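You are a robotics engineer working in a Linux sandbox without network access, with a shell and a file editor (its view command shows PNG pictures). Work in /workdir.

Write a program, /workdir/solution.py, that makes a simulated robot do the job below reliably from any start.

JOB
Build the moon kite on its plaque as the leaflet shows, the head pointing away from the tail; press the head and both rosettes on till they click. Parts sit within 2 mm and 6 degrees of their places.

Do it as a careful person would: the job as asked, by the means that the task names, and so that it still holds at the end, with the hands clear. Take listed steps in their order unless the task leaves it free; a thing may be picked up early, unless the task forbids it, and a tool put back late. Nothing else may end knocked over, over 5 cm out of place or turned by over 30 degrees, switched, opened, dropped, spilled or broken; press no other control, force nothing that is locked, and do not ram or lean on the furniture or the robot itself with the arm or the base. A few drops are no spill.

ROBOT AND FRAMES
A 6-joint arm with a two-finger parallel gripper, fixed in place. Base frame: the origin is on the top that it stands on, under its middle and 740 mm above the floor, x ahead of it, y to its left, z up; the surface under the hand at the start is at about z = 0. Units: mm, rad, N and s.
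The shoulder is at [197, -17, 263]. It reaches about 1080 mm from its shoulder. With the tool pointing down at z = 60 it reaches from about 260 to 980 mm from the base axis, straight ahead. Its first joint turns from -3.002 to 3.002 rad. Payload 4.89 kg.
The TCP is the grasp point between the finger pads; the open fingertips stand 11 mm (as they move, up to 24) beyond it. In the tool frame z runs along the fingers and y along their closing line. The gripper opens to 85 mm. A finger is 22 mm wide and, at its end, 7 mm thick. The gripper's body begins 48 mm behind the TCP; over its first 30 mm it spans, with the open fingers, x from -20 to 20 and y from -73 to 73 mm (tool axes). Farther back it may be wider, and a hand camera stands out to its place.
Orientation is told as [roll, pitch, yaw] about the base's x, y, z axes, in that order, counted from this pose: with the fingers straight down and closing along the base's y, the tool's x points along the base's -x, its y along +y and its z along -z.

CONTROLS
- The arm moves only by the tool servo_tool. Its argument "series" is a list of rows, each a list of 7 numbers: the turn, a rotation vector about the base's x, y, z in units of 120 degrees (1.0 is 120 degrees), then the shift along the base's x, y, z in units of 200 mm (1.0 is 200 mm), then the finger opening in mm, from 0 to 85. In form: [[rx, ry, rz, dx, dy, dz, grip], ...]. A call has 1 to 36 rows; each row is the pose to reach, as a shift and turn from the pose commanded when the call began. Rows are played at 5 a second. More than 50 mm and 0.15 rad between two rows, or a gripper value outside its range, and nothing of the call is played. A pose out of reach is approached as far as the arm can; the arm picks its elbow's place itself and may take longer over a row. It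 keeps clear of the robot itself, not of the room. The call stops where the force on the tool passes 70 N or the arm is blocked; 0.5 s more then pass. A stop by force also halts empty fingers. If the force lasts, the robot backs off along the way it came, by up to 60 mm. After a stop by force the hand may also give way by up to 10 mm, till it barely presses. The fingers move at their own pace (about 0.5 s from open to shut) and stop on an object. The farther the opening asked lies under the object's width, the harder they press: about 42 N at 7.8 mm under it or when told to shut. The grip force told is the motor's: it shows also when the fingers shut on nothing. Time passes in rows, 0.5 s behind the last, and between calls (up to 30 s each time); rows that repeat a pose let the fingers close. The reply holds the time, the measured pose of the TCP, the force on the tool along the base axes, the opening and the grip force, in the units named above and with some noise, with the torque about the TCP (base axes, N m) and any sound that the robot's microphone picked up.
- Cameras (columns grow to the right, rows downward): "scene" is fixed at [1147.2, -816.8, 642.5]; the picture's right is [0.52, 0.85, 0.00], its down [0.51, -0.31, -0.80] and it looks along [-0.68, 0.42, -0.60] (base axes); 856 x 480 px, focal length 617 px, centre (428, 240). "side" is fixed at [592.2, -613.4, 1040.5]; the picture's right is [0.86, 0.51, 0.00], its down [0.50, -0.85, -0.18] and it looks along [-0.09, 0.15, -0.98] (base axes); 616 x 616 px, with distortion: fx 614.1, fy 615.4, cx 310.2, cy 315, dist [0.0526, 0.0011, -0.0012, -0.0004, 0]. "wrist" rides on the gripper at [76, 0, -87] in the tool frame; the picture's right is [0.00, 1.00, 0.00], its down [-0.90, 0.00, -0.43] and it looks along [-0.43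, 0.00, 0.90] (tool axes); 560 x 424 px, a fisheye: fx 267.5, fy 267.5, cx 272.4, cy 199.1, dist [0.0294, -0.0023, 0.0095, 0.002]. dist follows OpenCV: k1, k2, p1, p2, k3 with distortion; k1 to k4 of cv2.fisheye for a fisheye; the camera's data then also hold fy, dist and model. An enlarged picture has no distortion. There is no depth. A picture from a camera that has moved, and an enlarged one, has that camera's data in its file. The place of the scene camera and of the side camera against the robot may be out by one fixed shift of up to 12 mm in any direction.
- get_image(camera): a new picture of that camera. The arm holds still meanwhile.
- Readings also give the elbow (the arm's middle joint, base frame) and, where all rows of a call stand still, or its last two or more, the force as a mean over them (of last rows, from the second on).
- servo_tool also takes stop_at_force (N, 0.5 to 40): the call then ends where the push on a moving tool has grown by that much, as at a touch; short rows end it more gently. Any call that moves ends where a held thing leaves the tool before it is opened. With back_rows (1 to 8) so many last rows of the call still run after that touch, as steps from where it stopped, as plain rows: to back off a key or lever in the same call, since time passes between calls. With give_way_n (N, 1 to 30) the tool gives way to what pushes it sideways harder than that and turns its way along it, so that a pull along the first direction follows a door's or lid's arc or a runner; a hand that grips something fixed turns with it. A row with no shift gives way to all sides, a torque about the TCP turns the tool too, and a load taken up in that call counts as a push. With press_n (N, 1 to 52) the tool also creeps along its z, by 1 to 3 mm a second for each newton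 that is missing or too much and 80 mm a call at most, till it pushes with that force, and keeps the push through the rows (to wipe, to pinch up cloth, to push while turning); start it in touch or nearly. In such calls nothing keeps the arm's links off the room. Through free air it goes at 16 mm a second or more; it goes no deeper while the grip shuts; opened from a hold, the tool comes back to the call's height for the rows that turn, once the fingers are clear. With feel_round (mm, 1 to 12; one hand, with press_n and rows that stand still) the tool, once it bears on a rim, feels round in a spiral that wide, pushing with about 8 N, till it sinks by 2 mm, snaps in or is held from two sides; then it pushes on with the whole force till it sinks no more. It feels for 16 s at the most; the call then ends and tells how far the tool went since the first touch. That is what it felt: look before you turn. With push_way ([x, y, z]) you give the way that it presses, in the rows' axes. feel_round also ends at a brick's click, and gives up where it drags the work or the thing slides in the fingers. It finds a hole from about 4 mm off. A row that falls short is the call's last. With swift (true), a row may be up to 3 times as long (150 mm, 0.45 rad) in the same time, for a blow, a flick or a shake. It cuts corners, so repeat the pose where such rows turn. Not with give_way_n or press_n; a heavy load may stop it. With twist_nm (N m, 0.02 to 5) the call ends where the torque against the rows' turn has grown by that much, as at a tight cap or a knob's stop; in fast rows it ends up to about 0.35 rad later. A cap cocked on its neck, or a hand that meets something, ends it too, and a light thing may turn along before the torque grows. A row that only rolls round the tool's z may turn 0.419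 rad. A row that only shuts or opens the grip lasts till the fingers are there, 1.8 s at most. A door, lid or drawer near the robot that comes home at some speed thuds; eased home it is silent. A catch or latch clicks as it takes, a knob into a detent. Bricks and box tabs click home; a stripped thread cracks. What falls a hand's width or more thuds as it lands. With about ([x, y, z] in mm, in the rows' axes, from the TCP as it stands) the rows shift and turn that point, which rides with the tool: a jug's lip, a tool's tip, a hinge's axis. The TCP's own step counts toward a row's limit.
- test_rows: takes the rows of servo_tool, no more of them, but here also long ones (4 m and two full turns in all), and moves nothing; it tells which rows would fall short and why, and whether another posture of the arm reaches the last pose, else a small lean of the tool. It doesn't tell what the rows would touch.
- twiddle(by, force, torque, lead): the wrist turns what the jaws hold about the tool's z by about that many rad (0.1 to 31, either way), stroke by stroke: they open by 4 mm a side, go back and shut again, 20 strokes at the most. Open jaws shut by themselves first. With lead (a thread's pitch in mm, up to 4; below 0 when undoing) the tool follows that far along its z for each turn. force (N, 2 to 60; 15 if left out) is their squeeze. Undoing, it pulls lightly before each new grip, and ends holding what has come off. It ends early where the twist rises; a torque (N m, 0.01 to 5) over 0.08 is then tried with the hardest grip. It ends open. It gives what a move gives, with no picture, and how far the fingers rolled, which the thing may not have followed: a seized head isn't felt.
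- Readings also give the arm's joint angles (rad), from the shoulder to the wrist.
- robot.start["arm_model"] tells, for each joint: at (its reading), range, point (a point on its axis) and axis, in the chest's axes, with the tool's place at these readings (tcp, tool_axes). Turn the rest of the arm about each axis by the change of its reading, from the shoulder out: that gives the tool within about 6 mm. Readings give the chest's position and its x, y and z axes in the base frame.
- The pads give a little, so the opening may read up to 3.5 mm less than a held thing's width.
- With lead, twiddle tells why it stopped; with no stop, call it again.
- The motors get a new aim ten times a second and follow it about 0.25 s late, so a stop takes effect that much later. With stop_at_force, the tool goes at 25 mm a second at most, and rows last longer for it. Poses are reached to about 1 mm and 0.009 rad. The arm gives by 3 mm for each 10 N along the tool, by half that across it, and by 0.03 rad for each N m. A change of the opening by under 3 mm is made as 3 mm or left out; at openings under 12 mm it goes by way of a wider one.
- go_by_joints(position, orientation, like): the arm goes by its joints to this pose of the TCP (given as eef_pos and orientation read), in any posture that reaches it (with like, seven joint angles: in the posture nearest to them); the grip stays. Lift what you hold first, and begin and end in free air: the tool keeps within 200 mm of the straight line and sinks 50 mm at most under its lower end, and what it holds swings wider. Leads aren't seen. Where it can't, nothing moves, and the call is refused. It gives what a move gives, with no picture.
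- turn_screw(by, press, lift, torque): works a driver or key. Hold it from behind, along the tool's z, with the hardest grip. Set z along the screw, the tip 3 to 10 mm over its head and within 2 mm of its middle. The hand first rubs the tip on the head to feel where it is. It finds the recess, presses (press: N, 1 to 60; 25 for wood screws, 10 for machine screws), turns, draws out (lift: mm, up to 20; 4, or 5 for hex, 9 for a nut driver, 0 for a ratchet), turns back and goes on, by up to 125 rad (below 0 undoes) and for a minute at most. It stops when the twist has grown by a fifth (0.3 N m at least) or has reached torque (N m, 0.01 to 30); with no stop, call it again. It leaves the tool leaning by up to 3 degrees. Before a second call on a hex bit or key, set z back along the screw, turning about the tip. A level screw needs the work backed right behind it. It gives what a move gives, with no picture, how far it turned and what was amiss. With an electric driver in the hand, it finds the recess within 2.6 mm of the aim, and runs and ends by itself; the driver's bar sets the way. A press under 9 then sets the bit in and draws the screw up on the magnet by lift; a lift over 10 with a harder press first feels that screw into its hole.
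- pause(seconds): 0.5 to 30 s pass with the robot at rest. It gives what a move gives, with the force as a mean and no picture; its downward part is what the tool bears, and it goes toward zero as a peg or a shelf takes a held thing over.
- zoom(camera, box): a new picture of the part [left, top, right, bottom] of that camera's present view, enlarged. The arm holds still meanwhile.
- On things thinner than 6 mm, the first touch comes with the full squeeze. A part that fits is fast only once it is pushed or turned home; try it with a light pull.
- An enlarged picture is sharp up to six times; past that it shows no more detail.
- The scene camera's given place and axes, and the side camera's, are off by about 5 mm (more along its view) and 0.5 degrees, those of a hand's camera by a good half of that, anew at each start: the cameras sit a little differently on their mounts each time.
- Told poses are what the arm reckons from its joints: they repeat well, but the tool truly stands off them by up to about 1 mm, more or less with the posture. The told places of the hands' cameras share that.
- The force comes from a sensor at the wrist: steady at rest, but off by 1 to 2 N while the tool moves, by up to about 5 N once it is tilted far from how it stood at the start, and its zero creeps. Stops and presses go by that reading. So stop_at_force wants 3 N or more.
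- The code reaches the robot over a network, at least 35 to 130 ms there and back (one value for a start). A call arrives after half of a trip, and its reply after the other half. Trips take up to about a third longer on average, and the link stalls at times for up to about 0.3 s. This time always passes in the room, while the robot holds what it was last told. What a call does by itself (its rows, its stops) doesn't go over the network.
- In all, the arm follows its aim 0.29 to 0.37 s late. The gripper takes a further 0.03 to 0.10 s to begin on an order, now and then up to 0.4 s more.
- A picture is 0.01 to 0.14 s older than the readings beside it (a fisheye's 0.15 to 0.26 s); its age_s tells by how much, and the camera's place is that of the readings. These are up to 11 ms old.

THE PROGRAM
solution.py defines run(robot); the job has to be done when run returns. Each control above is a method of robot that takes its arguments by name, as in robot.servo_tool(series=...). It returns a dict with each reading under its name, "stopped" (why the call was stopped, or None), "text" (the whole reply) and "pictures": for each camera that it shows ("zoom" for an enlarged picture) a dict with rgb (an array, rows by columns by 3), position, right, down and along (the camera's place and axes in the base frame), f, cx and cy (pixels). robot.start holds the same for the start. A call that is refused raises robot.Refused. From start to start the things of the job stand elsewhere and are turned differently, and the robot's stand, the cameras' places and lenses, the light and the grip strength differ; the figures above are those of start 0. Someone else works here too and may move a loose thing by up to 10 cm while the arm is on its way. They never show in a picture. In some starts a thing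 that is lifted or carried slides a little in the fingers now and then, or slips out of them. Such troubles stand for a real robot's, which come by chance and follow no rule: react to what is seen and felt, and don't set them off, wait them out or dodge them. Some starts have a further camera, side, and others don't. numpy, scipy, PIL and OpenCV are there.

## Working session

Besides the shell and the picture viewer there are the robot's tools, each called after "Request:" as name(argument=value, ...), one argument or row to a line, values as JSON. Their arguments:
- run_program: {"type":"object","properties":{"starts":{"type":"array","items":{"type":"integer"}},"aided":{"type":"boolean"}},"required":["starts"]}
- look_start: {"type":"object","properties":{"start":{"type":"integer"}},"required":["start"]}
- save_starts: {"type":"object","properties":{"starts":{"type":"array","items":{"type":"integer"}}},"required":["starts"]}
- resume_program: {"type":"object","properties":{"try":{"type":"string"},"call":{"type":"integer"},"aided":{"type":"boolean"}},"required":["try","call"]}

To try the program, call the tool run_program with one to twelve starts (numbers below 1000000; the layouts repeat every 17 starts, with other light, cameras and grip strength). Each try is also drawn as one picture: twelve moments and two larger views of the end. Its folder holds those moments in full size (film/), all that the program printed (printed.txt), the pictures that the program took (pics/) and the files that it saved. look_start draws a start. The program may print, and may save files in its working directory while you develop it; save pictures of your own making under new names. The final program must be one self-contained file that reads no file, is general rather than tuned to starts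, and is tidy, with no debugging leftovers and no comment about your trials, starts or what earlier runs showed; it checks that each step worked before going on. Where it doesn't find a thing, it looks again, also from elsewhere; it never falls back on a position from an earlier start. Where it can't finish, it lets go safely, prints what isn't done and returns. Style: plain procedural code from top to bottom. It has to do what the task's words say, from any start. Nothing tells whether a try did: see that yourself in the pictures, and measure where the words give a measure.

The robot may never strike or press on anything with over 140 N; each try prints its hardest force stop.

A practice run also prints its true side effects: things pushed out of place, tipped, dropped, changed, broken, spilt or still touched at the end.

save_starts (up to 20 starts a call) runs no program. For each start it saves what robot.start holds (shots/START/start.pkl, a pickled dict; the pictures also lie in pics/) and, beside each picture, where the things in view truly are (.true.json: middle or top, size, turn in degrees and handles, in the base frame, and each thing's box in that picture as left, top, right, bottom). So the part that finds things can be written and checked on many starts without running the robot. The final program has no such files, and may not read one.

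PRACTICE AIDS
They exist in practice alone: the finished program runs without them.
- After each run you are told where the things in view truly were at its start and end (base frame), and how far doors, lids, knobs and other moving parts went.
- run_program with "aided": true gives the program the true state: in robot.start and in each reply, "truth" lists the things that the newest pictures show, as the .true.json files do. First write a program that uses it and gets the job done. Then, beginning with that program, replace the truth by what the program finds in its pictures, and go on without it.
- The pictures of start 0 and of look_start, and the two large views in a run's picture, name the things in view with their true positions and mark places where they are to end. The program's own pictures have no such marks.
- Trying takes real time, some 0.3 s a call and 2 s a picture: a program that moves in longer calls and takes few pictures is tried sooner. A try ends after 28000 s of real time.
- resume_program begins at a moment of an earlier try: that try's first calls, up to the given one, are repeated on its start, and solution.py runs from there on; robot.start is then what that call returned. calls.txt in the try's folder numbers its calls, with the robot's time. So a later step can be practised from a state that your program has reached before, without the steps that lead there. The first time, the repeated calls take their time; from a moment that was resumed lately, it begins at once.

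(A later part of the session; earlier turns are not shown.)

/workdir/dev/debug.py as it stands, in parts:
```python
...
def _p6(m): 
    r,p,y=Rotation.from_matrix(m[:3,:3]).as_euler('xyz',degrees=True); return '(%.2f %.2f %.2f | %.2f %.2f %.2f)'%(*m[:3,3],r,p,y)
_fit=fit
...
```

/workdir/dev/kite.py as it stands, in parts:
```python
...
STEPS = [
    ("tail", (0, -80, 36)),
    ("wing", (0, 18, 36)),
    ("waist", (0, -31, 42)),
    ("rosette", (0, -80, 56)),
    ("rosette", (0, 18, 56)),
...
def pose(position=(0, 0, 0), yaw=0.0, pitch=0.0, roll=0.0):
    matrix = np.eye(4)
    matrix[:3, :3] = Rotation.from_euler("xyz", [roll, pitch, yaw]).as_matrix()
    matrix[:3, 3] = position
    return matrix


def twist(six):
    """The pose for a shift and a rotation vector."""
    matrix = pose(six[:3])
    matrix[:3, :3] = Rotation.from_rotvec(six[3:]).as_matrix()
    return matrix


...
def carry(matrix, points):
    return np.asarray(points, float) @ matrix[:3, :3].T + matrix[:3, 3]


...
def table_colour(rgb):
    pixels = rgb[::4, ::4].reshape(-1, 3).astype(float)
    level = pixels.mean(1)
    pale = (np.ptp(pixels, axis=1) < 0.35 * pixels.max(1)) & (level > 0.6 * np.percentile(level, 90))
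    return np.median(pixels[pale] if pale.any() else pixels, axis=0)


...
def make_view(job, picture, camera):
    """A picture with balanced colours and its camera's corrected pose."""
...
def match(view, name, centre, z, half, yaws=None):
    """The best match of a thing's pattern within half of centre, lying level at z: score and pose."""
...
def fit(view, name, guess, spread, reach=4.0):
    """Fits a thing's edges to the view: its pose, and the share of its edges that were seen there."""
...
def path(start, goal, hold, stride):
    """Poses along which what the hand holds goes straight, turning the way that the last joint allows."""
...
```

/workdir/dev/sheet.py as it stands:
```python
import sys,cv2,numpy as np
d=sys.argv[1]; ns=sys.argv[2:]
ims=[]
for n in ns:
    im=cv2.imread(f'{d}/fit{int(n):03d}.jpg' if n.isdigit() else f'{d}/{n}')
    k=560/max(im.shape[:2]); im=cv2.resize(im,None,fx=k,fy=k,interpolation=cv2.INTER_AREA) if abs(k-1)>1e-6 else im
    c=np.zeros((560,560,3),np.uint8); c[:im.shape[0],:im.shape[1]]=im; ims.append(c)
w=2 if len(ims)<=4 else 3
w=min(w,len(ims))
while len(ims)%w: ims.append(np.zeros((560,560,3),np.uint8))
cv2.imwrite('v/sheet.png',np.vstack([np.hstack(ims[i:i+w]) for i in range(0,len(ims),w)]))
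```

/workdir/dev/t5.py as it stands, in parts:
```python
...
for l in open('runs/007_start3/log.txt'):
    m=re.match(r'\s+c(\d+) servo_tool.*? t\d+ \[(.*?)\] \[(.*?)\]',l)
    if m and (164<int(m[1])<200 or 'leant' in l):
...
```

```bash
cd /workdir; cp dev/kite.py dev/kite_v1.py; awk '/> fetch rosette \(0, 18/{f=1} f' runs/009_start5/log.txt | grep -v "zoom\|get_image\|^> off\|^> track\|^> see\|^< track\|plaque (" | cut -c1-215 | head -130
```

```text
> fetch rosette (0, 18, 56)
> sightings rosette
< sightings ['(667.14 -315.40 14.00 | 0.00 0.00 0.00)'] cpu 0.1
> examine rosette (0, 18, 56)
  c149 servo_tool 8  t203 [666.6, -315.2, 96.5] [0.0, -0.003, -0.258] F [-0.4, -0.2, 0.2]  g 85.1 0.0 
  fit#40 rosette (668.21 -314.66 13.04 | 0.56 -0.10 -0.00) share 0.78 d [ 0.77 -0.67 -0.96  0.56 -0.1  -0.  ] f886
  c151 servo_tool 8  t205 [674.2, -314.5, 60.1] [0.005, 0.382, -0.002] F [0.3, 0.7, -0.5]  g 34.6 0.1 
  fit#41 rosette (668.35 -314.68 11.81 | 0.01 -2.10 0.00) share 0.72 d [ 0.54 -0.01 -1.23  0.01 -2.1   0.  ] f1837
< examine ['(668.35 -314.68 11.81 | 0.00 0.00 0.00)', [[0, 0, 0.0, 24], 0.38]] cpu 0.1
> grasp rosette ((0, 0, np.float64(0.0), 24), np.float64(0.3839724354387525))
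  c153 servo_tool 1  t206 [680.4, -314.2, 41.5] [0.005, 0.382, -0.002] F [0.2, 0.6, -0.4]  g 34.6 0.2 
  c154 servo_tool 5 {'stop_at_force': 5} t208 [674.5, -315.1, 27.1] [0.005, 0.382, -0.002] F [0.3, 0.6, -0.5]  g 34.6 0.1 
  c155 servo_tool 3  t210 [674.5, -315.1, 27.2] [0.005, 0.382, -0.002] F [0.7, 0.6, 0.0]  g 23.6 43.7 
  c156 servo_tool 6  t211 [674.3, -315.0, 90.9] [0.005, 0.382, -0.002] F [0.4, 0.6, -1.0]  g 23.6 42.7 
< grasp True cpu 0.0
< fetch (668.35 -314.68 11.81 | 0.00 0.00 0.00) cpu 0.3
> put_on rosette (0, 18, 56)
> line_up rosette (0, 18, 56)
< off_seat [167.24  22.14  20.24  -0.    -0.    -0.  ] cpu 0.0
  c157 servo_tool 1  t212 [674.4, -315.0, 90.7] [0.005, 0.382, -0.002] F [0.3, 0.5, -1.3]  g 23.6 42.6 
  c158 servo_tool 8  t215 [507.2, -336.5, 91.0] [0.003, 0.38, -0.002] F [0.5, 0.9, -0.9]  g 23.6 42.7 
  c159 servo_tool 4  t216 [507.2, -336.7, 84.2] [0.005, 0.38, -0.002] F [0.4, 0.8, -0.6]  g 23.6 43.1 
  fit#43 rosette (501.05 -336.40 68.73 | -0.22 -0.67 0.04) share 0.59 d [ 0.32  0.21  0.51 -0.21 -0.65 -0.02] f1748
< see_in_hand True cpu 0.0
< off_seat [-0.57  0.53 13.61 -0.   -0.01 -0.  ] cpu 0.0
< line_up True cpu 0.1
  c162 servo_tool 2  t218 [508.4, -337.2, 83.8] [0.009, 0.39, 0.0] F [0.3, 0.5, -0.9]  g 23.6 42.8 
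  c163 servo_tool 9 {'stop_at_force': 8} t220 [508.6, -337.2, 70.9] [0.009, 0.39, 0.0] F [0.1, 0.7, 1.5]  g 23.6 42.7 
  fit#44 rosette (503.16 -336.96 51.94 | -0.39 -9.66 0.01) share 0.73 d [ 0.86  0.02 -3.75 -0.41 -9.43 -0.05] f1769
< see_in_hand True cpu 0.0
< off_seat [ 1.56  0.14 -3.37 -0.   -0.17 -0.  ] cpu 0.0
  c165 servo_tool 4  t222 [508.0, -337.5, 83.6] [0.009, 0.39, 0.0] F [0.5, 0.6, -1.1]  g 23.6 42.8 
> line_up rosette (0, 18, 56)
< off_seat [ 0.95 -0.19  9.33 -0.   -0.17 -0.  ] cpu 0.0
  c166 servo_tool 5  t223 [510.4, -337.6, 86.1] [0.016, 0.557, 0.003] F [0.5, 0.7, -1.3]  g 23.6 42.6 
  fit#46 rosette (503.26 -337.36 72.35 | 0.40 8.34 0.01) share 0.61 d [ 1.73 -0.09  3.92  0.44  8.39  0.  ] f1804
< see_in_hand True cpu 0.0
< off_seat [ 2.35 -0.12 16.61  0.01  0.15  0.  ] cpu 0.0
< off_seat [ 2.35 -0.12 16.61  0.01  0.15  0.  ] cpu 0.0
  c169 servo_tool 5  t225 [506.0, -337.3, 82.9] [0.003, 0.412, 0.005] F [0.7, 0.6, -0.4]  g 23.6 42.6 
  fit#48 rosette (500.46 -337.31 71.07 | 0.30 3.71 0.45) share 0.59 d [-0.6  -0.    2.44  0.58  3.63  0.  ] f1764
< see_in_hand True cpu 0.0
< off_seat [-0.55  0.07 14.99  0.01  0.06  0.  ] cpu 0.0
< off_seat [-0.55  0.07 14.99  0.01  0.06  0.  ] cpu 0.0
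  c172 servo_tool 4  t227 [505.9, -337.1, 80.9] [-0.007, 0.346, 0.002] F [0.6, 0.3, -0.5]  g 23.6 42.8 
  fit#50 rosette (500.86 -337.17 69.25 | -0.23 0.73 0.37) share 0.58 d [-0.18  0.02  0.62 -0.06  0.81 -0.  ] f1721
< see_in_hand True cpu 0.0
< off_seat [-0.1   0.05 13.38 -0.    0.01  0.  ] cpu 0.0
< line_up True cpu 0.3
  c175 servo_tool 2  t228 [505.6, -337.1, 80.9] [-0.002, 0.335, 0.002] F [0.8, 0.5, -0.6]  g 23.6 42.9 
  c176 servo_tool 9 {'stop_at_force': 8} t231 [506.4, -337.2, 68.4] [-0.004, 0.335, 0.002] F [0.3, 1.1, 3.9]  g 23.6 42.9 
  fit#51 rosette (503.80 -337.00 50.69 | -1.67 -13.16 0.44) share 0.59 d [  1.87  -0.02  -5.8   -1.6  -13.23  -0.13] f1721
< see_in_hand True cpu 0.0
< off_seat [ 2.4  -0.   -4.97 -0.03 -0.23 -0.  ] cpu 0.0
  c178 servo_tool 4  t232 [506.4, -337.3, 81.1] [-0.002, 0.335, 0.002] F [0.4, 0.6, -1.0]  g 23.6 42.9 
> line_up rosette (0, 18, 56)
< off_seat [ 2.39 -0.09  7.74 -0.03 -0.23 -0.  ] cpu 0.0
  c179 servo_tool 5  t234 [508.2, -337.8, 85.8] [0.028, 0.56, 0.014] F [0.7, 0.7, -1.4]  g 23.6 43.3 
  fit#53 rosette (501.15 -337.38 72.26 | 0.99 8.72 0.24) share 0.63 d [-0.24 -0.07  3.27  1.1   8.95 -0.  ] f1761
< see_in_hand True cpu 0.0
< off_seat [ 0.11  0.04 16.86  0.02  0.15  0.  ] cpu 0.0
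< off_seat [ 0.11  0.04 16.86  0.02  0.15  0.  ] cpu 0.0
  c182 servo_tool 5  t236 [506.1, -337.4, 82.9] [0.005, 0.41, 0.004] F [0.7, 0.8, -0.7]  g 23.6 42.8 
  fit#55 rosette (500.70 -337.04 70.26 | 0.68 2.92 0.16) share 0.59 d [-0.42 -0.02  1.69  0.77  2.86  0.01] f1741
< see_in_hand True cpu 0.0
< off_seat [-0.34 -0.11 14.65  0.01  0.05  0.  ] cpu 0.0
< off_seat [-0.34 -0.11 14.65  0.01  0.05  0.  ] cpu 0.0
  c185 servo_tool 4  t238 [506.0, -337.6, 81.8] [-0.012, 0.36, -0.003] F [0.6, 0.6, -0.6]  g 23.6 42.7 
  fit#57 rosette (501.68 -337.27 67.56 | -0.75 -2.20 0.14) share 0.62 d [ 0.5  -0.02 -1.67 -0.49 -2.27 -0.  ] f1721
< see_in_hand True cpu 0.0
< off_seat [ 0.71 -0.55 11.5  -0.01 -0.04 -0.  ] cpu 0.0
< off_seat [ 0.71 -0.55 11.5  -0.01 -0.04 -0.  ] cpu 0.0
  c188 servo_tool 4  t240 [505.5, -337.1, 82.7] [0.002, 0.398, 0.002] F [0.7, 1.0, -1.0]  g 23.6 43.1 
  fit#59 rosette (500.61 -337.03 70.18 | 0.40 2.46 0.17) share 0.59 d [-0.49 -0.    1.87  0.44  2.45  0.  ] f1741
< see_in_hand True cpu 0.0
< off_seat [-1.21  0.28 14.69  0.01  0.04  0.  ] cpu 0.0
< off_seat [-1.21  0.28 14.69  0.01  0.04  0.  ] cpu 0.0
  c191 servo_tool 4  t241 [506.1, -337.4, 81.4] [-0.012, 0.356, -0.004] F [0.5, 0.9, -0.8]  g 23.6 42.8 
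  fit#61 rosette (501.19 -337.33 69.04 | -0.48 0.66 0.15) share 0.59 d [-0.12  0.    0.38 -0.17  0.64 -0.  ] f1721
< see_in_hand True cpu 0.0
< off_seat [ 0.16 -0.29 13.8  -0.01  0.01  0.  ] cpu 0.0
< line_up True cpu 0.5
  c194 servo_tool 2  t243 [506.9, -337.8, 81.2] [-0.007, 0.344, -0.002] F [0.5, 0.7, -0.7]  g 23.6 42.5 
  c195 servo_tool 9 {'stop_at_force': 8} t245 [507.1, -337.0, 68.5] [-0.007, 0.344, -0.002] F [-0.2, 2.1, 3.3]  g 23.6 42.6 
  fit#62 rosette (504.29 -337.02 50.34 | -2.31 -11.76 0.40) share 0.52 d [  1.77   0.01  -5.54  -2.07 -11.75  -0.04] f1721
< see_in_hand True cpu 0.0
< off_seat [ 3.08  0.19 -4.69 -0.04 -0.21 -0.  ] cpu 0.0
  c197 servo_tool 4  t247 [507.1, -337.1, 80.5] [-0.007, 0.344, -0.002] F [0.3, 0.6, -1.2]  g 23.6 42.3 
> line_up rosette (0, 18, 56)
< off_seat [ 3.07  0.07  7.31 -0.04 -0.21 -0.  ] cpu 0.0
  c198 servo_tool 5  t249 [507.8, -337.9, 85.1] [0.035, 0.548, 0.017] F [0.9, 1.1, -1.0]  g 23.6 42.8 
  fit#64 rosette (500.81 -337.11 71.83 | 1.49 8.28 0.22) share 0.62 d [-0.37 -0.15  3.57  1.65  8.33 -0.01] f1766
< see_in_hand True cpu 0.0
< off_seat [-0.14 -0.23 15.95  0.03  0.14  0.  ] cpu 0.0
< off_seat [-0.14 -0.23 15.95  0.03  0.14  0.  ] cpu 0.0
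  c201 servo_tool 5  t251 [506.3, -337.4, 82.4] [0.002, 0.405, 0.002] F [0.8, 0.8, -0.7]  g 23.6 42.4 
  fit#66 rosette (501.17 -337.23 68.63 | 1.03 0.84 0.09) share 0.62 d [-0.1  -0.03  0.42  1.15  0.8   0.  ] f1721
< see_in_hand True cpu 0.0
< off_seat [ 0.22 -0.11 13.09  0.02  0.01  0.  ] cpu 0.0
< line_up True cpu 0.2
  c204 servo_tool 2  t252 [505.3, -336.7, 82.4] [-0.016, 0.393, -0.005] F [0.9, 0.5, -0.6]  g 23.6 42.3 
  c205 servo_tool 9 {'stop_at_force': 8} t254 [505.3, -336.6, 75.9] [-0.016, 0.393, -0.005] F [0.4, 0.7, 0.1] STOP stopped in row 7: the force on the tool changed by as much as was aske g 23.6 42.5 
  fit#67 rosette (501.35 -336.89 59.25 | -3.09 -4.49 0.21) share 0.62 d [ 0.78  0.06 -2.86 -3.18 -4.69 -0.  ] f1721
< see_in_hand True cpu 0.0
< off_seat [ 0.17  0.55  3.67 -0.05 -0.08 -0.  ] cpu 0.0
> press
  c207 servo_tool 4  t255 [505.3, -336.6, 75.9] [-0.015, 0.394, -0.006] F [-1.0, 1.5, 5.3]  g 23.6 43.0 
  c208 servo_tool 4  t257 [505.4, -336.7, 75.9] [-0.015, 0.396, -0.006] F [-3.0, 3.4, 13.5]  g 23.6 43.4 
  c209 servo_tool 4  t258 [505.4, -336.6, 75.9] [-0.019, 0.394, -0.007] F [-5.3, 5.0, 21.7]  g 23.6 42.4 
  c210 servo_tool 4  t260 [505.5, -336.6, 75.9] [-0.019, 0.394, -0.007] F [-5.7, 5.5, 24.5]  g 23.6 42.5 
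  c211 servo_tool 3  t261 [505.5, -336.7, 75.9] [-0.019, 0.396, -0.007] F [-6.4, 5.9, 27.3]  g 23.6 42.7 
  c212 servo_tool 5  t263 [505.4, -336.7, 75.9] [-0.019, 0.389, -0.007] F [0.5, 0.3, -0.2]  g 23.6 42.6 
< press None cpu 0.0
  fit#68 rosette (501.25 -337.04 59.94 | -1.91 -3.55 0.21) share 0.60 d [-0.18 -0.11  0.77  1.4   1.14  0.03] f1764
< see_in_hand True cpu 0.0
< off_seat [ 0.09  0.34  4.41 -0.03 -0.06 -0.  ] cpu 0.0
  c214 servo_tool 3  t265 [505.4, -336.7, 75.8] [-0.019, 0.389, -0.007] F [0.7, 0.8, -0.7]  g 36.1 0.1 
  c215 servo_tool 2  t266 [505.5, -336.8, 106.1] [-0.019, 0.389, -0.007] F [0.5, 0.5, -1.0]  g 36.1 0.0 
< put_on True cpu 1.5
> inspect rosette (0, 18, 56)
  c216 servo_tool 8  t268 [501.5, -336.6, 131.4] [-0.002, -0.003, -0.002] F [-0.2, -0.2, -0.1]  g 85.1 0.2 
  fit#70 rosette (502.77 -336.72 55.89 | 0.05 0.15 -175.20) share 0.00 d [-0. -0.  0.  0. -0. -0.] f2089
< inspect None cpu 0.1
> fetch rosette (0, 18, 56)
> sightings rosette
< sightings [] cpu 0.1
> examine rosette (0, 18, 56)
  c219 servo_tool 9  t271 [502.7, -337.3, 138.5] [0.007, -0.003, -0.703] F [-0.1, 0.1, 0.0]  g 85.1 0.1 
  fit#71 rosette (477.19 -338.31 54.95 | -0.06 -0.04 0.00) share 0.13 d [-3.08 -0.49 -0.94 -0.06 -0.04 -0.  ] f886
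  fit#72 rosette (488.21 -353.02 15.37 | 0.01 -0.00 0.00) share 0.12 d [-2.36  0.1   1.37  0.01 -0.    0.  ] f886
```

View /workdir/runs/009_start5/film.png

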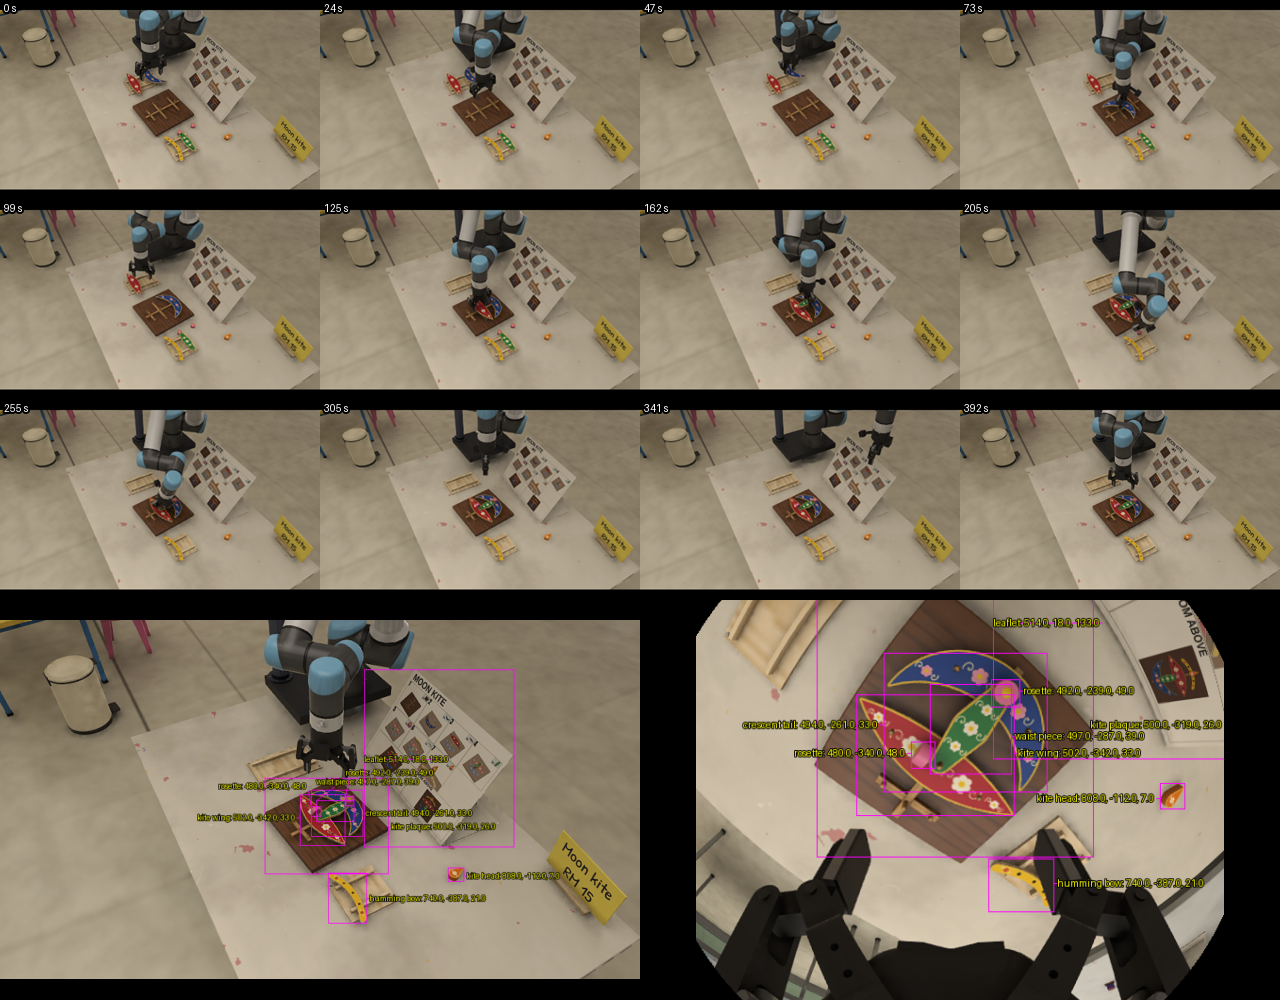

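```bash
cd /workdir && python3 dev/sheet.py runs/009_start5 41 43 44 46 51 67; grep -n "put_on\|fetch" runs/009_start5/log.txt | head -30
```

```text
27:> fetch tail (0, -80, 36)
44:< fetch (226.37 -260.00 23.80 | 0.00 0.00 5.72) cpu 1.0
45:> put_on tail (0, -80, 36)
50:< put_on False cpu 0.0
51:> fetch tail (0, -80, 36)
69:< fetch (226.42 -259.32 23.72 | 0.00 0.00 5.44) cpu 1.0
70:> put_on tail (0, -80, 36)
78:< put_on False cpu 0.0
79:> fetch tail (0, -80, 36)
98:< fetch (501.45 -316.23 50.72 | -19.69 1.43 -11.63) cpu 1.0
99:> put_on tail (0, -80, 36)
153:< put_on True cpu 0.4
166:> fetch wing (0, 18, 36)
184:< fetch (229.94 -372.43 23.66 | 0.00 0.00 -2.64) cpu 0.7
185:> put_on wing (0, 18, 36)
240:< put_on True cpu 0.4
253:> fetch waist (0, -31, 42)
271:< fetch (740.37 -316.38 23.61 | 0.00 0.00 1.29) cpu 0.9
272:> put_on waist (0, -31, 42)
301:< put_on True cpu 0.2
314:> fetch rosette (0, -80, 56)
331:< fetch (664.92 -229.27 13.20 | 0.00 0.00 -0.00) cpu 0.3
332:> put_on rosette (0, -80, 56)
363:< put_on True cpu 0.2
375:> fetch rosette (0, 18, 56)
392:< fetch (668.35 -314.68 11.81 | 0.00 0.00 0.00) cpu 0.3
393:> put_on rosette (0, 18, 56)
598:< put_on True cpu 1.5
608:> fetch rosette (0, 18, 56)
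```

View /workdir/v/sheet.png

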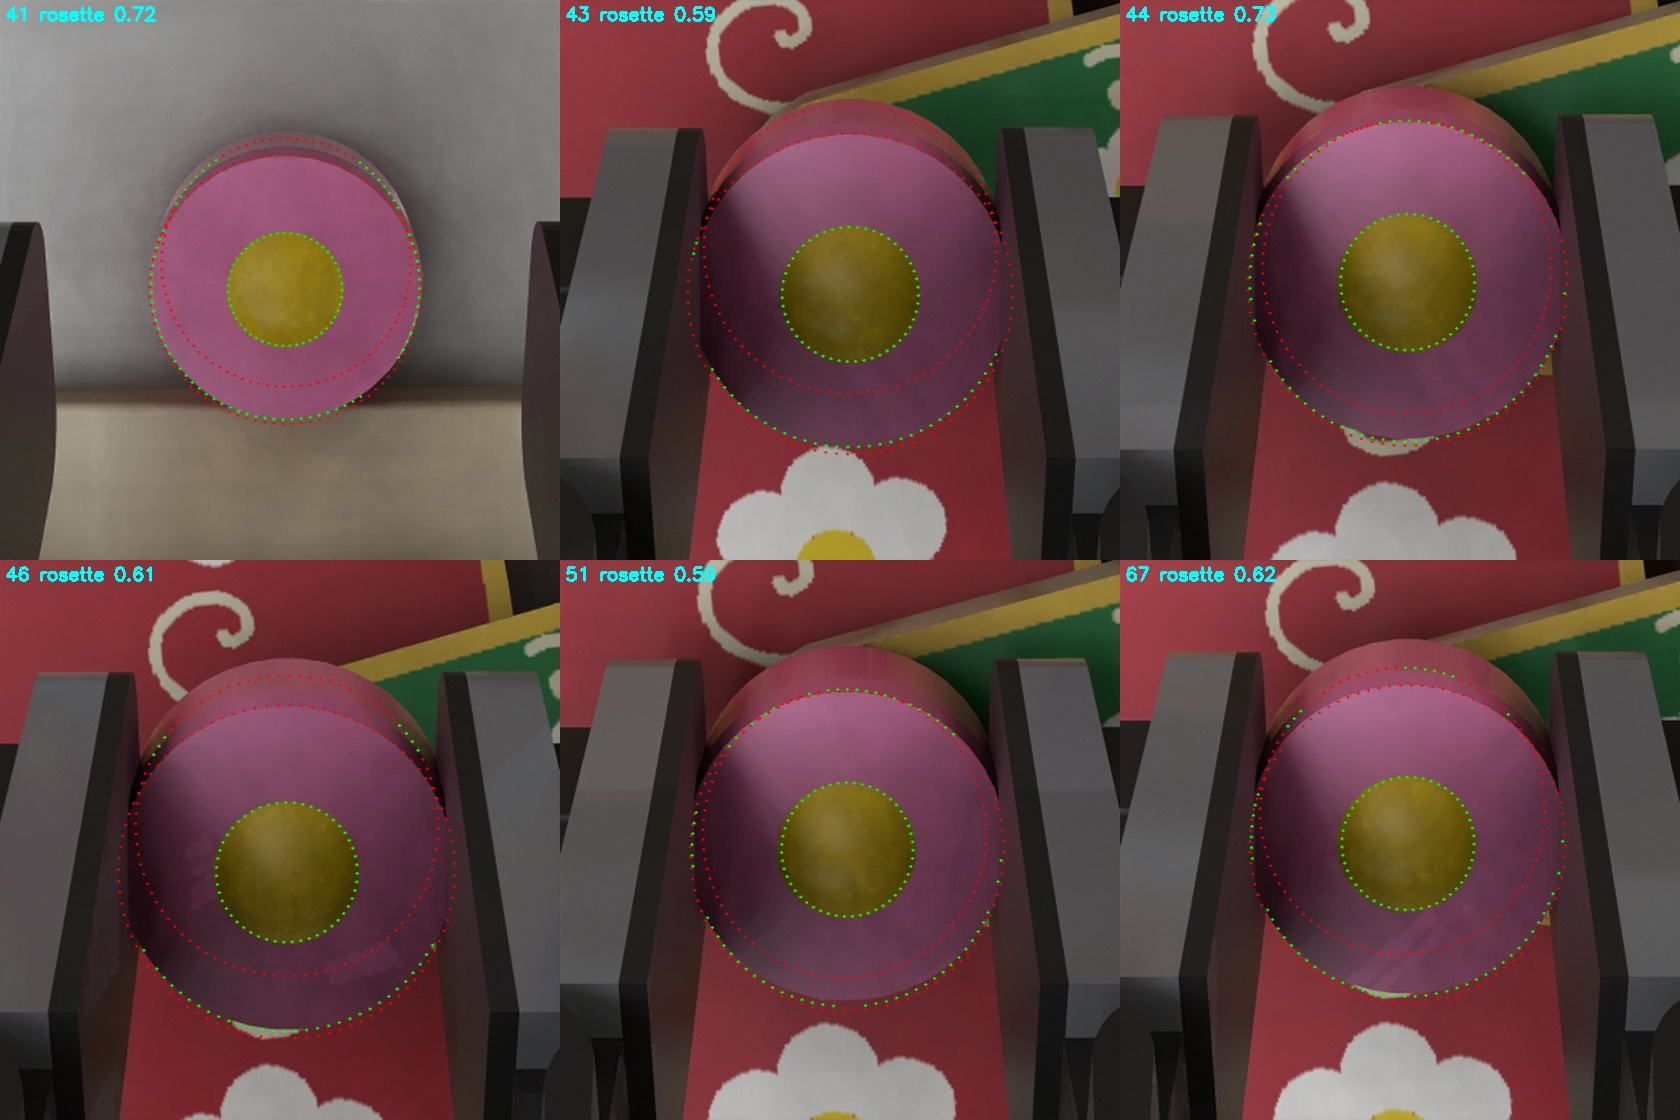

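```bash
cd /workdir && sed -n 36,153p runs/009_start5/log.txt | grep -v "zoom\|get_image\|^> off\|^> track\|^> see\|^< track\|plaque (" | cut -c1-330; sed -n 185,240p runs/009_start5/log.txt | grep -v "zoom\|get_image\|^> off\|^> track\|^> see\|^< track\|plaque (" | cut -c1-200
```

```text
  fit#3 tail (226.37 -260.00 23.80 | 0.35 -0.02 5.71) share 0.85 d [ 2.79  0.72 -0.06  0.35 -0.01  1.72] f428
< examine ['(226.37 -260.00 23.80 | 0.00 0.00 5.72)', [[0, -0.4, 0, 47.6], 0.0]] cpu 0.3
> grasp tail ((0, -0.4, 0, 47.6), np.float64(0.0))
  c21 servo_tool 1  t31 [226.5, -259.9, 55.5] [0.002, 0.0, 0.096] F [0.2, -0.2, 0.1]  g 61.9 0.0 
  c22 servo_tool 5 {'stop_at_force': 5} t33 [226.2, -260.5, 39.1] [0.002, 0.0, 0.096] F [0.1, -0.1, 0.2]  g 61.9 0.1 
  c23 servo_tool 3  t34 [226.2, -260.5, 39.1] [0.002, 0.0, 0.096] F [0.3, -0.7, 1.0]  g 47.5 42.7 
  c24 servo_tool 4  t36 [226.4, -259.9, 83.3] [0.002, 0.0, 0.096] F [-0.2, 0.2, 0.0] STOP stopped in row 4: the held thing left the tool; the commanded pose is  g 36.1 0.0 
< grasp True cpu 0.0
< fetch (226.37 -260.00 23.80 | 0.00 0.00 5.72) cpu 1.0
> put_on tail (0, -80, 36)
> line_up tail (0, -80, 36)
< off_seat [268.38  -1.72  32.     0.     0.    -3.12] cpu 0.0
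< line_up False cpu 0.0
< put_on False cpu 0.0
> fetch tail (0, -80, 36)
> sightings tail
< sightings ['(122.36 -574.29 24.00 | 0.00 0.00 -32.00)', '(609.07 -467.83 24.00 | 0.00 0.00 120.00)', '(-72.94 334.37 24.00 | 0.00 0.00 124.00)'] cpu 0.7
> examine tail (0, -80, 36)
  c25 servo_tool 1  t38 [226.6, -259.6, 92.0] [0.003, 0.0, 0.096] F [0.1, -0.1, 0.0]  g 85.1 0.0 
  c26 servo_tool 3  t39 [226.3, -259.3, 114.9] [0.003, 0.0, 0.096] F [0.3, 0.3, -0.7]  g 85.1 0.2 
  fit#4 tail (226.34 -259.39 23.79 | 0.39 -0.10 5.43) share 0.85 d [ 4.65 -1.91 -6.21  0.39 -0.1   1.43] f443
  c28 servo_tool 4  t41 [226.4, -259.6, 71.0] [-0.002, 0.0, 0.096] F [-0.4, -0.1, 0.3]  g 62.3 0.1 
  fit#5 tail (226.42 -259.32 23.72 | 0.35 -0.01 5.44) share 0.85 d [ 2.36  1.13 -0.06  0.35 -0.    1.44] f429
< examine ['(226.42 -259.32 23.72 | 0.00 0.00 5.44)', [[0, -0.4, 0, 47.6], 0.0]] cpu 0.3
> grasp tail ((0, -0.4, 0, 47.6), np.float64(0.0))
  c30 servo_tool 1  t42 [226.4, -260.0, 54.5] [0.0, 0.0, 0.096] F [-0.1, 0.1, 0.2]  g 62.3 0.0 
  c31 servo_tool 5 {'stop_at_force': 5} t44 [226.6, -260.0, 38.9] [-0.002, 0.0, 0.096] F [0.1, -0.1, 0.6]  g 62.3 0.0 
  c32 servo_tool 3  t46 [226.6, -259.9, 38.9] [-0.002, 0.0, 0.096] F [-0.2, 0.1, 0.1]  g 47.5 43.0 
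  c33 servo_tool 4  t47 [226.3, -259.5, 82.6] [-0.002, 0.0, 0.096] F [0.2, 0.0, -0.4]  g 47.5 43.2 
< grasp True cpu 0.0
< fetch (226.42 -259.32 23.72 | 0.00 0.00 5.44) cpu 1.0
> put_on tail (0, -80, 36)
> line_up tail (0, -80, 36)
< off_seat [268.78  -2.23  31.42  -0.    -0.    -3.13] cpu 0.0
  c34 servo_tool 1  t48 [226.3, -259.5, 82.6] [-0.002, 0.0, 0.096] F [0.3, 0.2, -0.5]  g 47.5 42.8 
  c35 servo_tool 13  t51 [501.2, -319.2, 82.6] [0.0, 0.0, 0.096] F [-0.3, -0.2, -0.3]  g 47.5 42.9 
  c36 servo_tool 20  t53 [501.0, -319.2, 82.6] [-0.002, 0.0, -0.595] F [-0.2, -0.4, 0.3] STOP stopped in row 7: the held thing left the tool; the commanded pose is  g 35.3 0.1 
< line_up False cpu 0.0
< put_on False cpu 0.0
> fetch tail (0, -80, 36)
> sightings tail
< sightings ['(122.36 -574.29 24.00 | 0.00 0.00 -32.00)', '(609.07 -467.83 24.00 | 0.00 0.00 120.00)', '(-72.94 334.37 24.00 | 0.00 0.00 124.00)'] cpu 0.7
> examine tail (0, -80, 36)
  c37 servo_tool 1  t56 [501.2, -319.3, 91.7] [-0.002, 0.0, -0.593] F [-0.1, 0.1, 0.0]  g 85.1 0.1 
  c38 servo_tool 3  t57 [500.8, -318.8, 114.9] [-0.002, 0.0, -0.593] F [-0.1, -0.5, -0.3]  g 85.1 0.1 
  fit#6 tail (501.02 -316.10 50.89 | -19.68 1.58 -11.67) share 0.73 d [ -3.65   5.62  20.89 -19.68   1.5    0.59] f440
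  c40 servo_tool 8  t60 [502.6, -311.4, 96.6] [-0.339, 0.028, -0.202] F [0.8, 0.0, -0.5]  g 61.9 0.1 
  c41 servo_tool 4  t61 [502.6, -311.4, 96.7] [-0.339, 0.028, -0.204] F [0.7, -0.1, -0.4]  g 61.9 0.1 
  fit#7 tail (501.45 -316.23 50.72 | -19.69 1.43 -11.63) share 0.72 d [ -2.77   0.4   -0.16 -19.64   2.04  -3.34] f420
< examine ['(501.45 -316.23 50.72 | -19.69 1.43 -11.63)', [[0, -0.4, 0, 47.6], 0.0]] cpu 0.3
> grasp tail ((0, -0.4, 0, 47.6), np.float64(0.0))
  c43 servo_tool 1  t62 [503.9, -306.9, 80.0] [-0.351, 0.023, -0.204] F [0.7, -0.1, -0.6]  g 61.9 0.1 
  c44 servo_tool 5 {'stop_at_force': 5} t64 [502.2, -312.4, 65.0] [-0.349, 0.023, -0.204] F [1.1, 0.4, -0.8]  g 61.9 0.0 
  c45 servo_tool 3  t66 [502.2, -312.4, 65.0] [-0.349, 0.023, -0.204] F [1.0, 0.4, -0.4]  g 47.5 42.8 
  c46 servo_tool 2  t67 [502.2, -312.2, 90.1] [-0.349, 0.023, -0.204] F [0.5, -0.3, -1.3]  g 47.5 42.8 
< grasp True cpu 0.0
< fetch (501.45 -316.23 50.72 | -19.69 1.43 -11.63) cpu 1.0
> put_on tail (0, -80, 36)
> line_up tail (0, -80, 36)
< off_seat [-0.89 77.42 39.82 -0.11 -0.48  2.82] cpu 0.0
  c47 servo_tool 4  t68 [500.2, -319.7, 83.6] [-0.009, 0.0, -0.199] F [0.0, 0.2, 0.2]  g 47.5 42.4 
  c48 servo_tool 20  t73 [500.1, -317.4, 82.3] [-0.003, 0.0, -2.524] F [0.1, -0.1, -0.4]  g 47.5 43.1 
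  c49 servo_tool 5  t75 [501.0, -318.0, 83.1] [-0.005, 0.0, -3.061] F [0.0, -0.2, -0.3]  g 47.5 43.2 
  c50 servo_tool 5  t76 [493.9, -237.8, 82.8] [-0.005, 0.0, -3.063] F [-0.5, -0.6, -0.1]  g 47.5 43.0 
  c51 servo_tool 4  t78 [494.2, -237.8, 75.8] [-0.005, 0.0, -3.063] F [-0.1, -0.2, -0.2]  g 47.5 43.1 
  fit#9 tail (493.16 -236.86 60.90 | -0.22 0.26 -175.71) share 0.71 d [-0.02 -0.44  0.   -0.23  0.2  -0.36] f358
< see_in_hand True cpu 0.1
< off_seat [-0.8   0.26 24.99 -0.01  0.   -0.01] cpu 0.0
< line_up True cpu 0.1
  c54 servo_tool 2  t79 [493.4, -237.5, 75.8] [0.002, -0.005, -3.054] F [-0.1, -0.1, 0.0]  g 47.5 42.5 
  c55 servo_tool 14 {'stop_at_force': 8} t81 [493.5, -237.6, 71.9] [0.002, -0.005, -3.054] F [0.1, -0.3, 0.8] STOP stopped in row 5: the force on the tool changed by as much as was aske g 47.5 42.2 
  fit#10 tail (492.62 -236.81 56.97 | 0.21 -0.02 -175.23) share 0.70 d [-0.02 -0.02  0.02 -0.01 -0.01 -0.  ] f358
< see_in_hand True cpu 0.1
< off_seat [-0.07  0.08 21.11  0.   -0.   -0.  ] cpu 0.0
  c57 servo_tool 1  t82 [493.3, -237.4, 75.6] [0.002, -0.005, -3.054] F [-0.3, -0.1, -0.2]  g 47.5 42.3 
> line_up tail (0, -80, 36)
< off_seat [ 0.11 -0.12 24.81  0.   -0.   -0.  ] cpu 0.0
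  c58 servo_tool 4  t83 [493.4, -237.4, 75.6] [0.002, -0.005, -3.054] F [-0.3, 0.1, -0.3]  g 47.5 42.8 
  fit#12 tail (492.18 -236.63 60.88 | 0.22 -0.05 -175.20) share 0.70 d [ 0.01  0.   -0.01  0.02 -0.01  0.01] f358
< see_in_hand True cpu 0.1
< off_seat [-0.07 -0.42 24.78  0.   -0.   -0.  ] cpu 0.0
< line_up True cpu 0.1
  c61 servo_tool 2  t85 [493.4, -237.4, 75.6] [0.002, -0.005, -3.054] F [-0.2, 0.0, -0.4]  g 47.5 42.6 
  c62 servo_tool 14 {'stop_at_force': 8} t88 [493.3, -238.9, 51.3] [0.002, -0.005, -3.054] F [-0.1, -0.6, 0.8] STOP stopped in row 14: the force on the tool changed by as much as was ask g 47.5 42.6 
  fit#13 tail (492.44 -238.04 36.60 | 0.06 -0.13 -175.24) share 0.70 d [-0.08  0.01  0.11 -0.12 -0.08 -0.04] f358
< see_in_hand True cpu 0.1
< off_seat [ 0.1   1.03  0.58 -0.   -0.   -0.  ] cpu 0.0
  c64 servo_tool 3  t90 [493.3, -238.9, 51.3] [0.002, -0.005, -3.054] F [0.0, 0.0, 0.1]  g 59.3 0.1 
  c65 servo_tool 2  t91 [493.5, -238.7, 81.4] [0.002, -0.005, -3.054] F [-0.1, 0.0, -0.3]  g 59.3 0.0 
< put_on True cpu 0.4
> put_on wing (0, 18, 36)
> line_up wing (0, 18, 36)
< off_seat [273.34  13.76  31.89  -0.     0.     3.01] cpu 0.0
  c79 servo_tool 1  t110 [229.9, -366.1, 81.5] [0.001, 0.002, -0.049] F [-0.3, 0.0, -0.7]  g 55.9 43.0 
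  c80 servo_tool 12  t113 [499.7, -311.4, 81.4] [0.001, 0.002, -0.049] F [-0.1, 0.0, -0.2]  g 55.9 43.2 
  c81 servo_tool 20  t118 [504.8, -322.5, 82.0] [0.0, 0.003, -2.304] F [-0.4, 0.3, -0.5]  g 55.9 42.5 
  c82 servo_tool 7  t120 [499.8, -324.1, 81.8] [0.0, 0.003, -3.056] F [-0.3, 0.0, -0.3]  g 55.9 42.5 
  c83 servo_tool 1  t121 [501.2, -342.5, 81.9] [-0.002, 0.003, -3.056] F [-0.3, 0.1, -0.4]  g 55.9 42.7 
  c84 servo_tool 4  t122 [501.7, -342.3, 75.3] [0.0, 0.003, -3.056] F [-0.1, -0.1, -0.1]  g 55.9 42.9 
  fit#19 wing (500.04 -335.38 61.47 | -0.45 0.09 -175.02) share 0.79 d [ 0.15  1.04  0.39 -0.34  0.06 -0.09] f386
< see_in_hand True cpu 0.1
< off_seat [ 1.28  1.06 26.41 -0.01  0.    0.  ] cpu 0.0
< line_up True cpu 0.1
  c87 servo_tool 2  t124 [502.6, -340.6, 75.0] [0.012, 0.005, -3.056] F [-0.3, -0.1, -0.3]  g 55.9 42.5 
  c88 servo_tool 14 {'stop_at_force': 8} t125 [502.7, -340.4, 70.6] [0.01, 0.005, -3.056] F [0.0, -0.1, 0.5] STOP stopped in row 5: the force on the tool changed by as much as was aske g 55.9 41.8 
  fit#20 wing (501.16 -333.86 56.94 | 0.21 0.21 -175.00) share 0.83 d [ 0.04  0.04  0.03 -0.04 -0.02  0.  ] f387
< see_in_hand True cpu 0.1
< off_seat [ 0.15 -0.59 21.69 -0.    0.    0.  ] cpu 0.0
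  c90 servo_tool 1  t126 [502.8, -341.4, 74.8] [0.012, 0.005, -3.056] F [-0.2, -0.1, -0.4]  g 55.9 43.4 
> line_up wing (0, 18, 36)
< off_seat [ 0.13  0.46 25.88  0.    0.    0.  ] cpu 0.0
  c91 servo_tool 4  t128 [502.8, -341.5, 73.7] [0.01, 0.005, -3.056] F [-0.3, -0.3, -0.4]  g 55.9 42.9 
  fit#22 wing (501.46 -334.73 60.15 | 0.16 0.20 -175.01) share 0.83 d [-0.01  0.    0.   -0.04 -0.01 -0.  ] f387
< see_in_hand True cpu 0.1
< off_seat [ 0.26  0.38 24.67 -0.    0.    0.  ] cpu 0.0
< line_up True cpu 0.1
  c94 servo_tool 2  t129 [502.8, -341.4, 73.6] [0.019, 0.0, -3.065] F [-0.2, -0.2, -0.3]  g 55.9 43.0 
  c95 servo_tool 14 {'stop_at_force': 8} t133 [503.2, -342.2, 50.2] [0.012, 0.002, -3.06] F [1.8, -1.9, 4.3]  g 55.9 43.0 
  fit#23 wing (501.99 -335.44 36.70 | -0.19 -0.87 -175.21) share 0.78 d [-0.14  0.04  0.03 -0.43 -0.9   0.02] f387
< see_in_hand True cpu 0.1
< off_seat [-0.19  1.09  1.19 -0.01 -0.02 -0.  ] cpu 0.0
  c97 servo_tool 3  t135 [503.2, -342.2, 50.2] [0.012, 0.002, -3.06] F [0.2, 0.2, 0.4]  g 68.4 0.1 
  c98 servo_tool 2  t136 [503.4, -341.6, 78.4] [0.012, 0.002, -3.06] F [-0.3, -0.1, -0.1]  g 68.4 0.1 
< put_on True cpu 0.4
```

```bash
cd /workdir && grep "plaque (\|mount error" runs/009_start5/log.txt | cut -c1-150 | head -16; cat > dev/stat.py <<'EOF'
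import sys,re
for d in sys.argv[1:]:
    L=open(d+'/log.txt').read().split('\n'); out=[]
    for i,l in enumerate(L):
        if l.startswith('< inspect') and 'None' not in l:
            for m in L[i:i+4]:
                if m.startswith('< off_seat'):
                    v=[float(x) for x in re.search(r'\[(.*)\]',m)[1].split()]; out.append('(%.1f %.1f %.1f)'%tuple(v[:3])); break
    print(d[5:],[l[12:60] for l in L if l.startswith('mount')],*out)
EOF
python3 dev/stat.py runs/009_start? ; grep -h "mount error" runs/00[67]_start?/log.txt
```

```text
  fit#1 plaque (500.15 -319.36 0.58 | -0.07 0.12 -174.42) share 0.78 d [ 0.23 -1.66  0.58 -0.07  0.12  1.59] f409
mount error [ 1.05 -1.86 -0.53 -0.15 -0.34  0.75] plaque (500.78 -318.68 0.00 | 0.00 0.00 -175.26)
  fit#8 plaque (499.76 -318.18 0.22 | 0.11 0.03 -175.25) share 0.50 d [ 0.97 -0.58  0.22  0.11  0.03  0.02] f268
  fit#11 plaque (499.74 -318.50 0.26 | 0.13 0.06 -175.23) share 0.48 d [0.04 0.32 0.26 0.13 0.06 0.01] f268
  fit#14 plaque (499.60 -318.20 0.16 | 0.14 0.10 -175.21) share 0.60 d [ 0.11 -0.31  0.16  0.14  0.1   0.03] f268
  fit#18 plaque (500.68 -318.10 -0.53 | 0.24 0.03 -175.20) share 0.33 d [-1.08 -0.01 -0.53  0.24  0.03  0.01] f268
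  fit#21 plaque (500.80 -318.20 -0.39 | 0.19 0.03 -175.17) share 0.34 d [-0.11  0.11 -0.39  0.19  0.03  0.03] f268
  fit#24 plaque (500.92 -318.04 -0.34 | 0.14 0.05 -175.19) share 0.39 d [-0.13 -0.15 -0.34  0.14  0.05 -0.02] f268
  fit#28 plaque (500.26 -318.38 -0.20 | -0.03 0.16 -175.21) share 0.36 d [ 0.69  0.29 -0.2  -0.03  0.16 -0.02] f268
  fit#31 plaque (500.11 -318.39 -0.21 | -0.07 0.16 -175.23) share 0.45 d [ 0.15 -0.   -0.21 -0.07  0.16 -0.02] f268
  fit#35 plaque (499.52 -318.87 -0.63 | -0.20 0.00 -175.18) share 0.36 d [ 0.63  0.43 -0.63 -0.2   0.    0.05] f268
  fit#38 plaque (499.34 -318.60 -0.59 | -0.14 -0.04 -175.17) share 0.46 d [ 0.16 -0.29 -0.59 -0.14 -0.04  0.  ] f268
  fit#42 plaque (500.43 -318.83 -0.35 | 0.14 -0.04 -175.18) share 0.37 d [-1.07  0.32 -0.35  0.14 -0.04 -0.01] f268
  fit#45 plaque (500.13 -319.09 -0.13 | 0.21 -0.05 -175.18) share 0.33 d [ 0.32  0.23 -0.13  0.21 -0.05  0.  ] f268
  fit#47 plaque (500.06 -319.08 -0.04 | 0.15 -0.04 -175.20) share 0.38 d [ 0.06 -0.01 -0.04  0.15 -0.04 -0.02] f268
  fit#49 plaque (500.15 -318.91 -0.10 | 0.12 -0.03 -175.21) share 0.38 d [-0.1  -0.17 -0.1   0.12 -0.03 -0.01] f268
009_start0 ['[ 0.79  0.55 -1.31 -0.18  0.24  0.18] plaque (54'] (0.3 0.4 0.1) (-0.1 0.3 0.6) (0.5 0.5 0.2) (-0.0 0.3 0.2) (0.5 -0.0 -1.2) (0.2 0.4 0.5) (-0.0 0.1 -0.3)
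009_start3 ['[ 1.32 -0.93  0.22 -0.19  0.22  0.11] plaque (55'] (0.4 -0.3 -0.3) (0.2 0.0 0.6) (-0.4 0.2 0.1) (-0.1 -1.0 0.3) (-0.3 0.5 -1.4) (0.2 -0.1 1.1) (0.3 -0.3 0.4)
009_start4 ['[ 0.52 -3.49  1.51  0.15 -0.15  0.02] plaque (48'] (0.2 -0.0 0.1) (0.2 0.6 0.5) (0.6 -0.3 0.2) (0.0 0.1 -0.2) (0.1 -0.0 -0.1) (0.3 -0.1 0.5) (-0.1 0.4 4.7) (-0.1 0.4 -0.1)
009_start5 ['[ 1.05 -1.86 -0.53 -0.15 -0.34  0.75] plaque (50'] (0.3 0.3 -0.1) (0.2 -0.3 0.6) (-0.4 -0.4 -0.0) (-0.0 -0.0 0.3)
mount error [ 1.08  0.86 -1.29 -0.15  0.13  0.33] plaque (543.79 -360.06 0.00 | 0.00 0.00 5.77)
mount error [ 0.85  0.67 -1.44 -0.2   0.28 -0.04] plaque (543.88 -359.90 0.00 | 0.00 0.00 6.17)
mount error [ 1.85 -0.88 -2.29  0.02 -0.48  0.16] plaque (558.50 -213.59 0.00 | 0.00 0.00 -3.15)
mount error [-0.46  0.3   5.65 -0.27  0.13 -0.1 ] plaque (529.51 -363.15 0.00 | 0.00 0.00 -2.38)
mount error [ 1.19 -0.72  0.01 -0.15  0.31 -0.24] plaque (558.82 -322.92 0.00 | 0.00 0.00 -179.24)
```

```bash
cd /workdir && cat > dev/lib.py <<'EOF'
import sys,pickle,json,re,glob,os; sys.path.insert(0,'dev')
from kite import *
np.set_printoptions(suppress=True,precision=2,linewidth=200)
def load(p):
    d=json.load(open(p+'.json')); d['rgb']=cv2.imread(p+'.png')[...,::-1].copy(); return d
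def p6(m):
    r,p,y=Rotation.from_matrix(m[:3,:3]).as_euler('xyz',degrees=True); return '(%.2f %.2f %.2f | %.2f %.2f %.2f)'%(*m[:3,3],r,p,y)
def P6(s):
    v=[float(x) for x in s.replace('|',' ').strip('()').split()]; return pose(v[:3],*np.radians(v[3:][::-1]))
class Run:
    def __init__(s,d):
        s.d=d; s.L=open(d+'/log.txt').read().split('\n')
        m=[l for l in s.L if l.startswith('mount')][-1]; v=np.array([float(x) for x in re.search(r'\[(.*)\]',m)[1].split()])/[1,1,1,57.3,57.3,57.3]
        s.plaque=P6(m.split('plaque ')[1])
        pics=sorted(p[:-5] for p in glob.glob(d+'/pics/*.json') if not os.path.basename(p).startswith('000'))
        calls=[int(re.match(r'\s+c(\d+)',l)[1]) for l in s.L if re.match(r'\s+c\d+ (zoom|get_image)',l)]
        pics.sort(key=lambda p:int(os.path.basename(p).split('_')[0]))
        assert len(pics)==len(calls),(len(pics),len(calls))
        s.pic=dict(zip(calls,pics))
        first=[p for p in pics if p.endswith('wrist')][0]
        s.job=dict(white={'wrist':table_colour(load(first)['rgb'])},mount_error=twist(v),done=[],leaflet=None,plaque=s.plaque)
        s.fits=[]; c=None; ctx=''
        for l in s.L:
            m=re.match(r'\s+c(\d+) (zoom|get_image)',l)
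            if m: c=int(m[1])
            m=re.match(r'> (see_in_hand|examine|inspect)',l)
            if m: ctx=m[1]
            m=re.match(r'\s+fit#(\d+) (\w+) (\(.*?\)) share ([\d.]+)',l)
            if m: s.fits.append(dict(n=int(m[1]),name=m[2],pose=P6(m[3]),share=float(m[4]),call=c,ctx=ctx))
    def view(s,c):
        p=s.pic[c]; return make_view(s.job,load(p),'scene' if p.endswith('scene') else 'side' if p.endswith('side') else 'wrist')
EOF
cat > dev/t6.py <<'EOF'
from lib import *
R=Run('runs/009_start5')
F={f['n']:f for f in R.fits}
free=np.array([20,20,5,.1,.1,.2])
for a,b in ((8,9),(11,12),(14,15),(18,19),(21,22),(24,25),(28,29),(31,32)):
    va,vb=R.view(F[a]['call']),R.view(F[b]['call']); n=F[b]['name']
    for nm,g in (('plaque',F[a]['pose']),(n,F[b]['pose'])):
        print(a,nm,*['%s %.2f'%(p6(w),s) for w,s in (fit(v,nm,g,free,2) for v in (va,vb))])
    print('     seat',carry(F[a]['pose'],dict(STEPS)[n]), p6(va['told']))
EOF
cd /workdir && PYTHONPATH=dev python3 dev/t6.py
```

```text
Traceback (most recent call last):
  File "/workdir/dev/t6.py", line 1, in <module>
    from lib import *
  File "/workdir/dev/lib.py", line 2, in <module>
    from kite import *
  File "/workdir/dev/kite.py", line 12, in <module>
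    import cv2
ModuleNotFoundError: No module named 'cv2'
```

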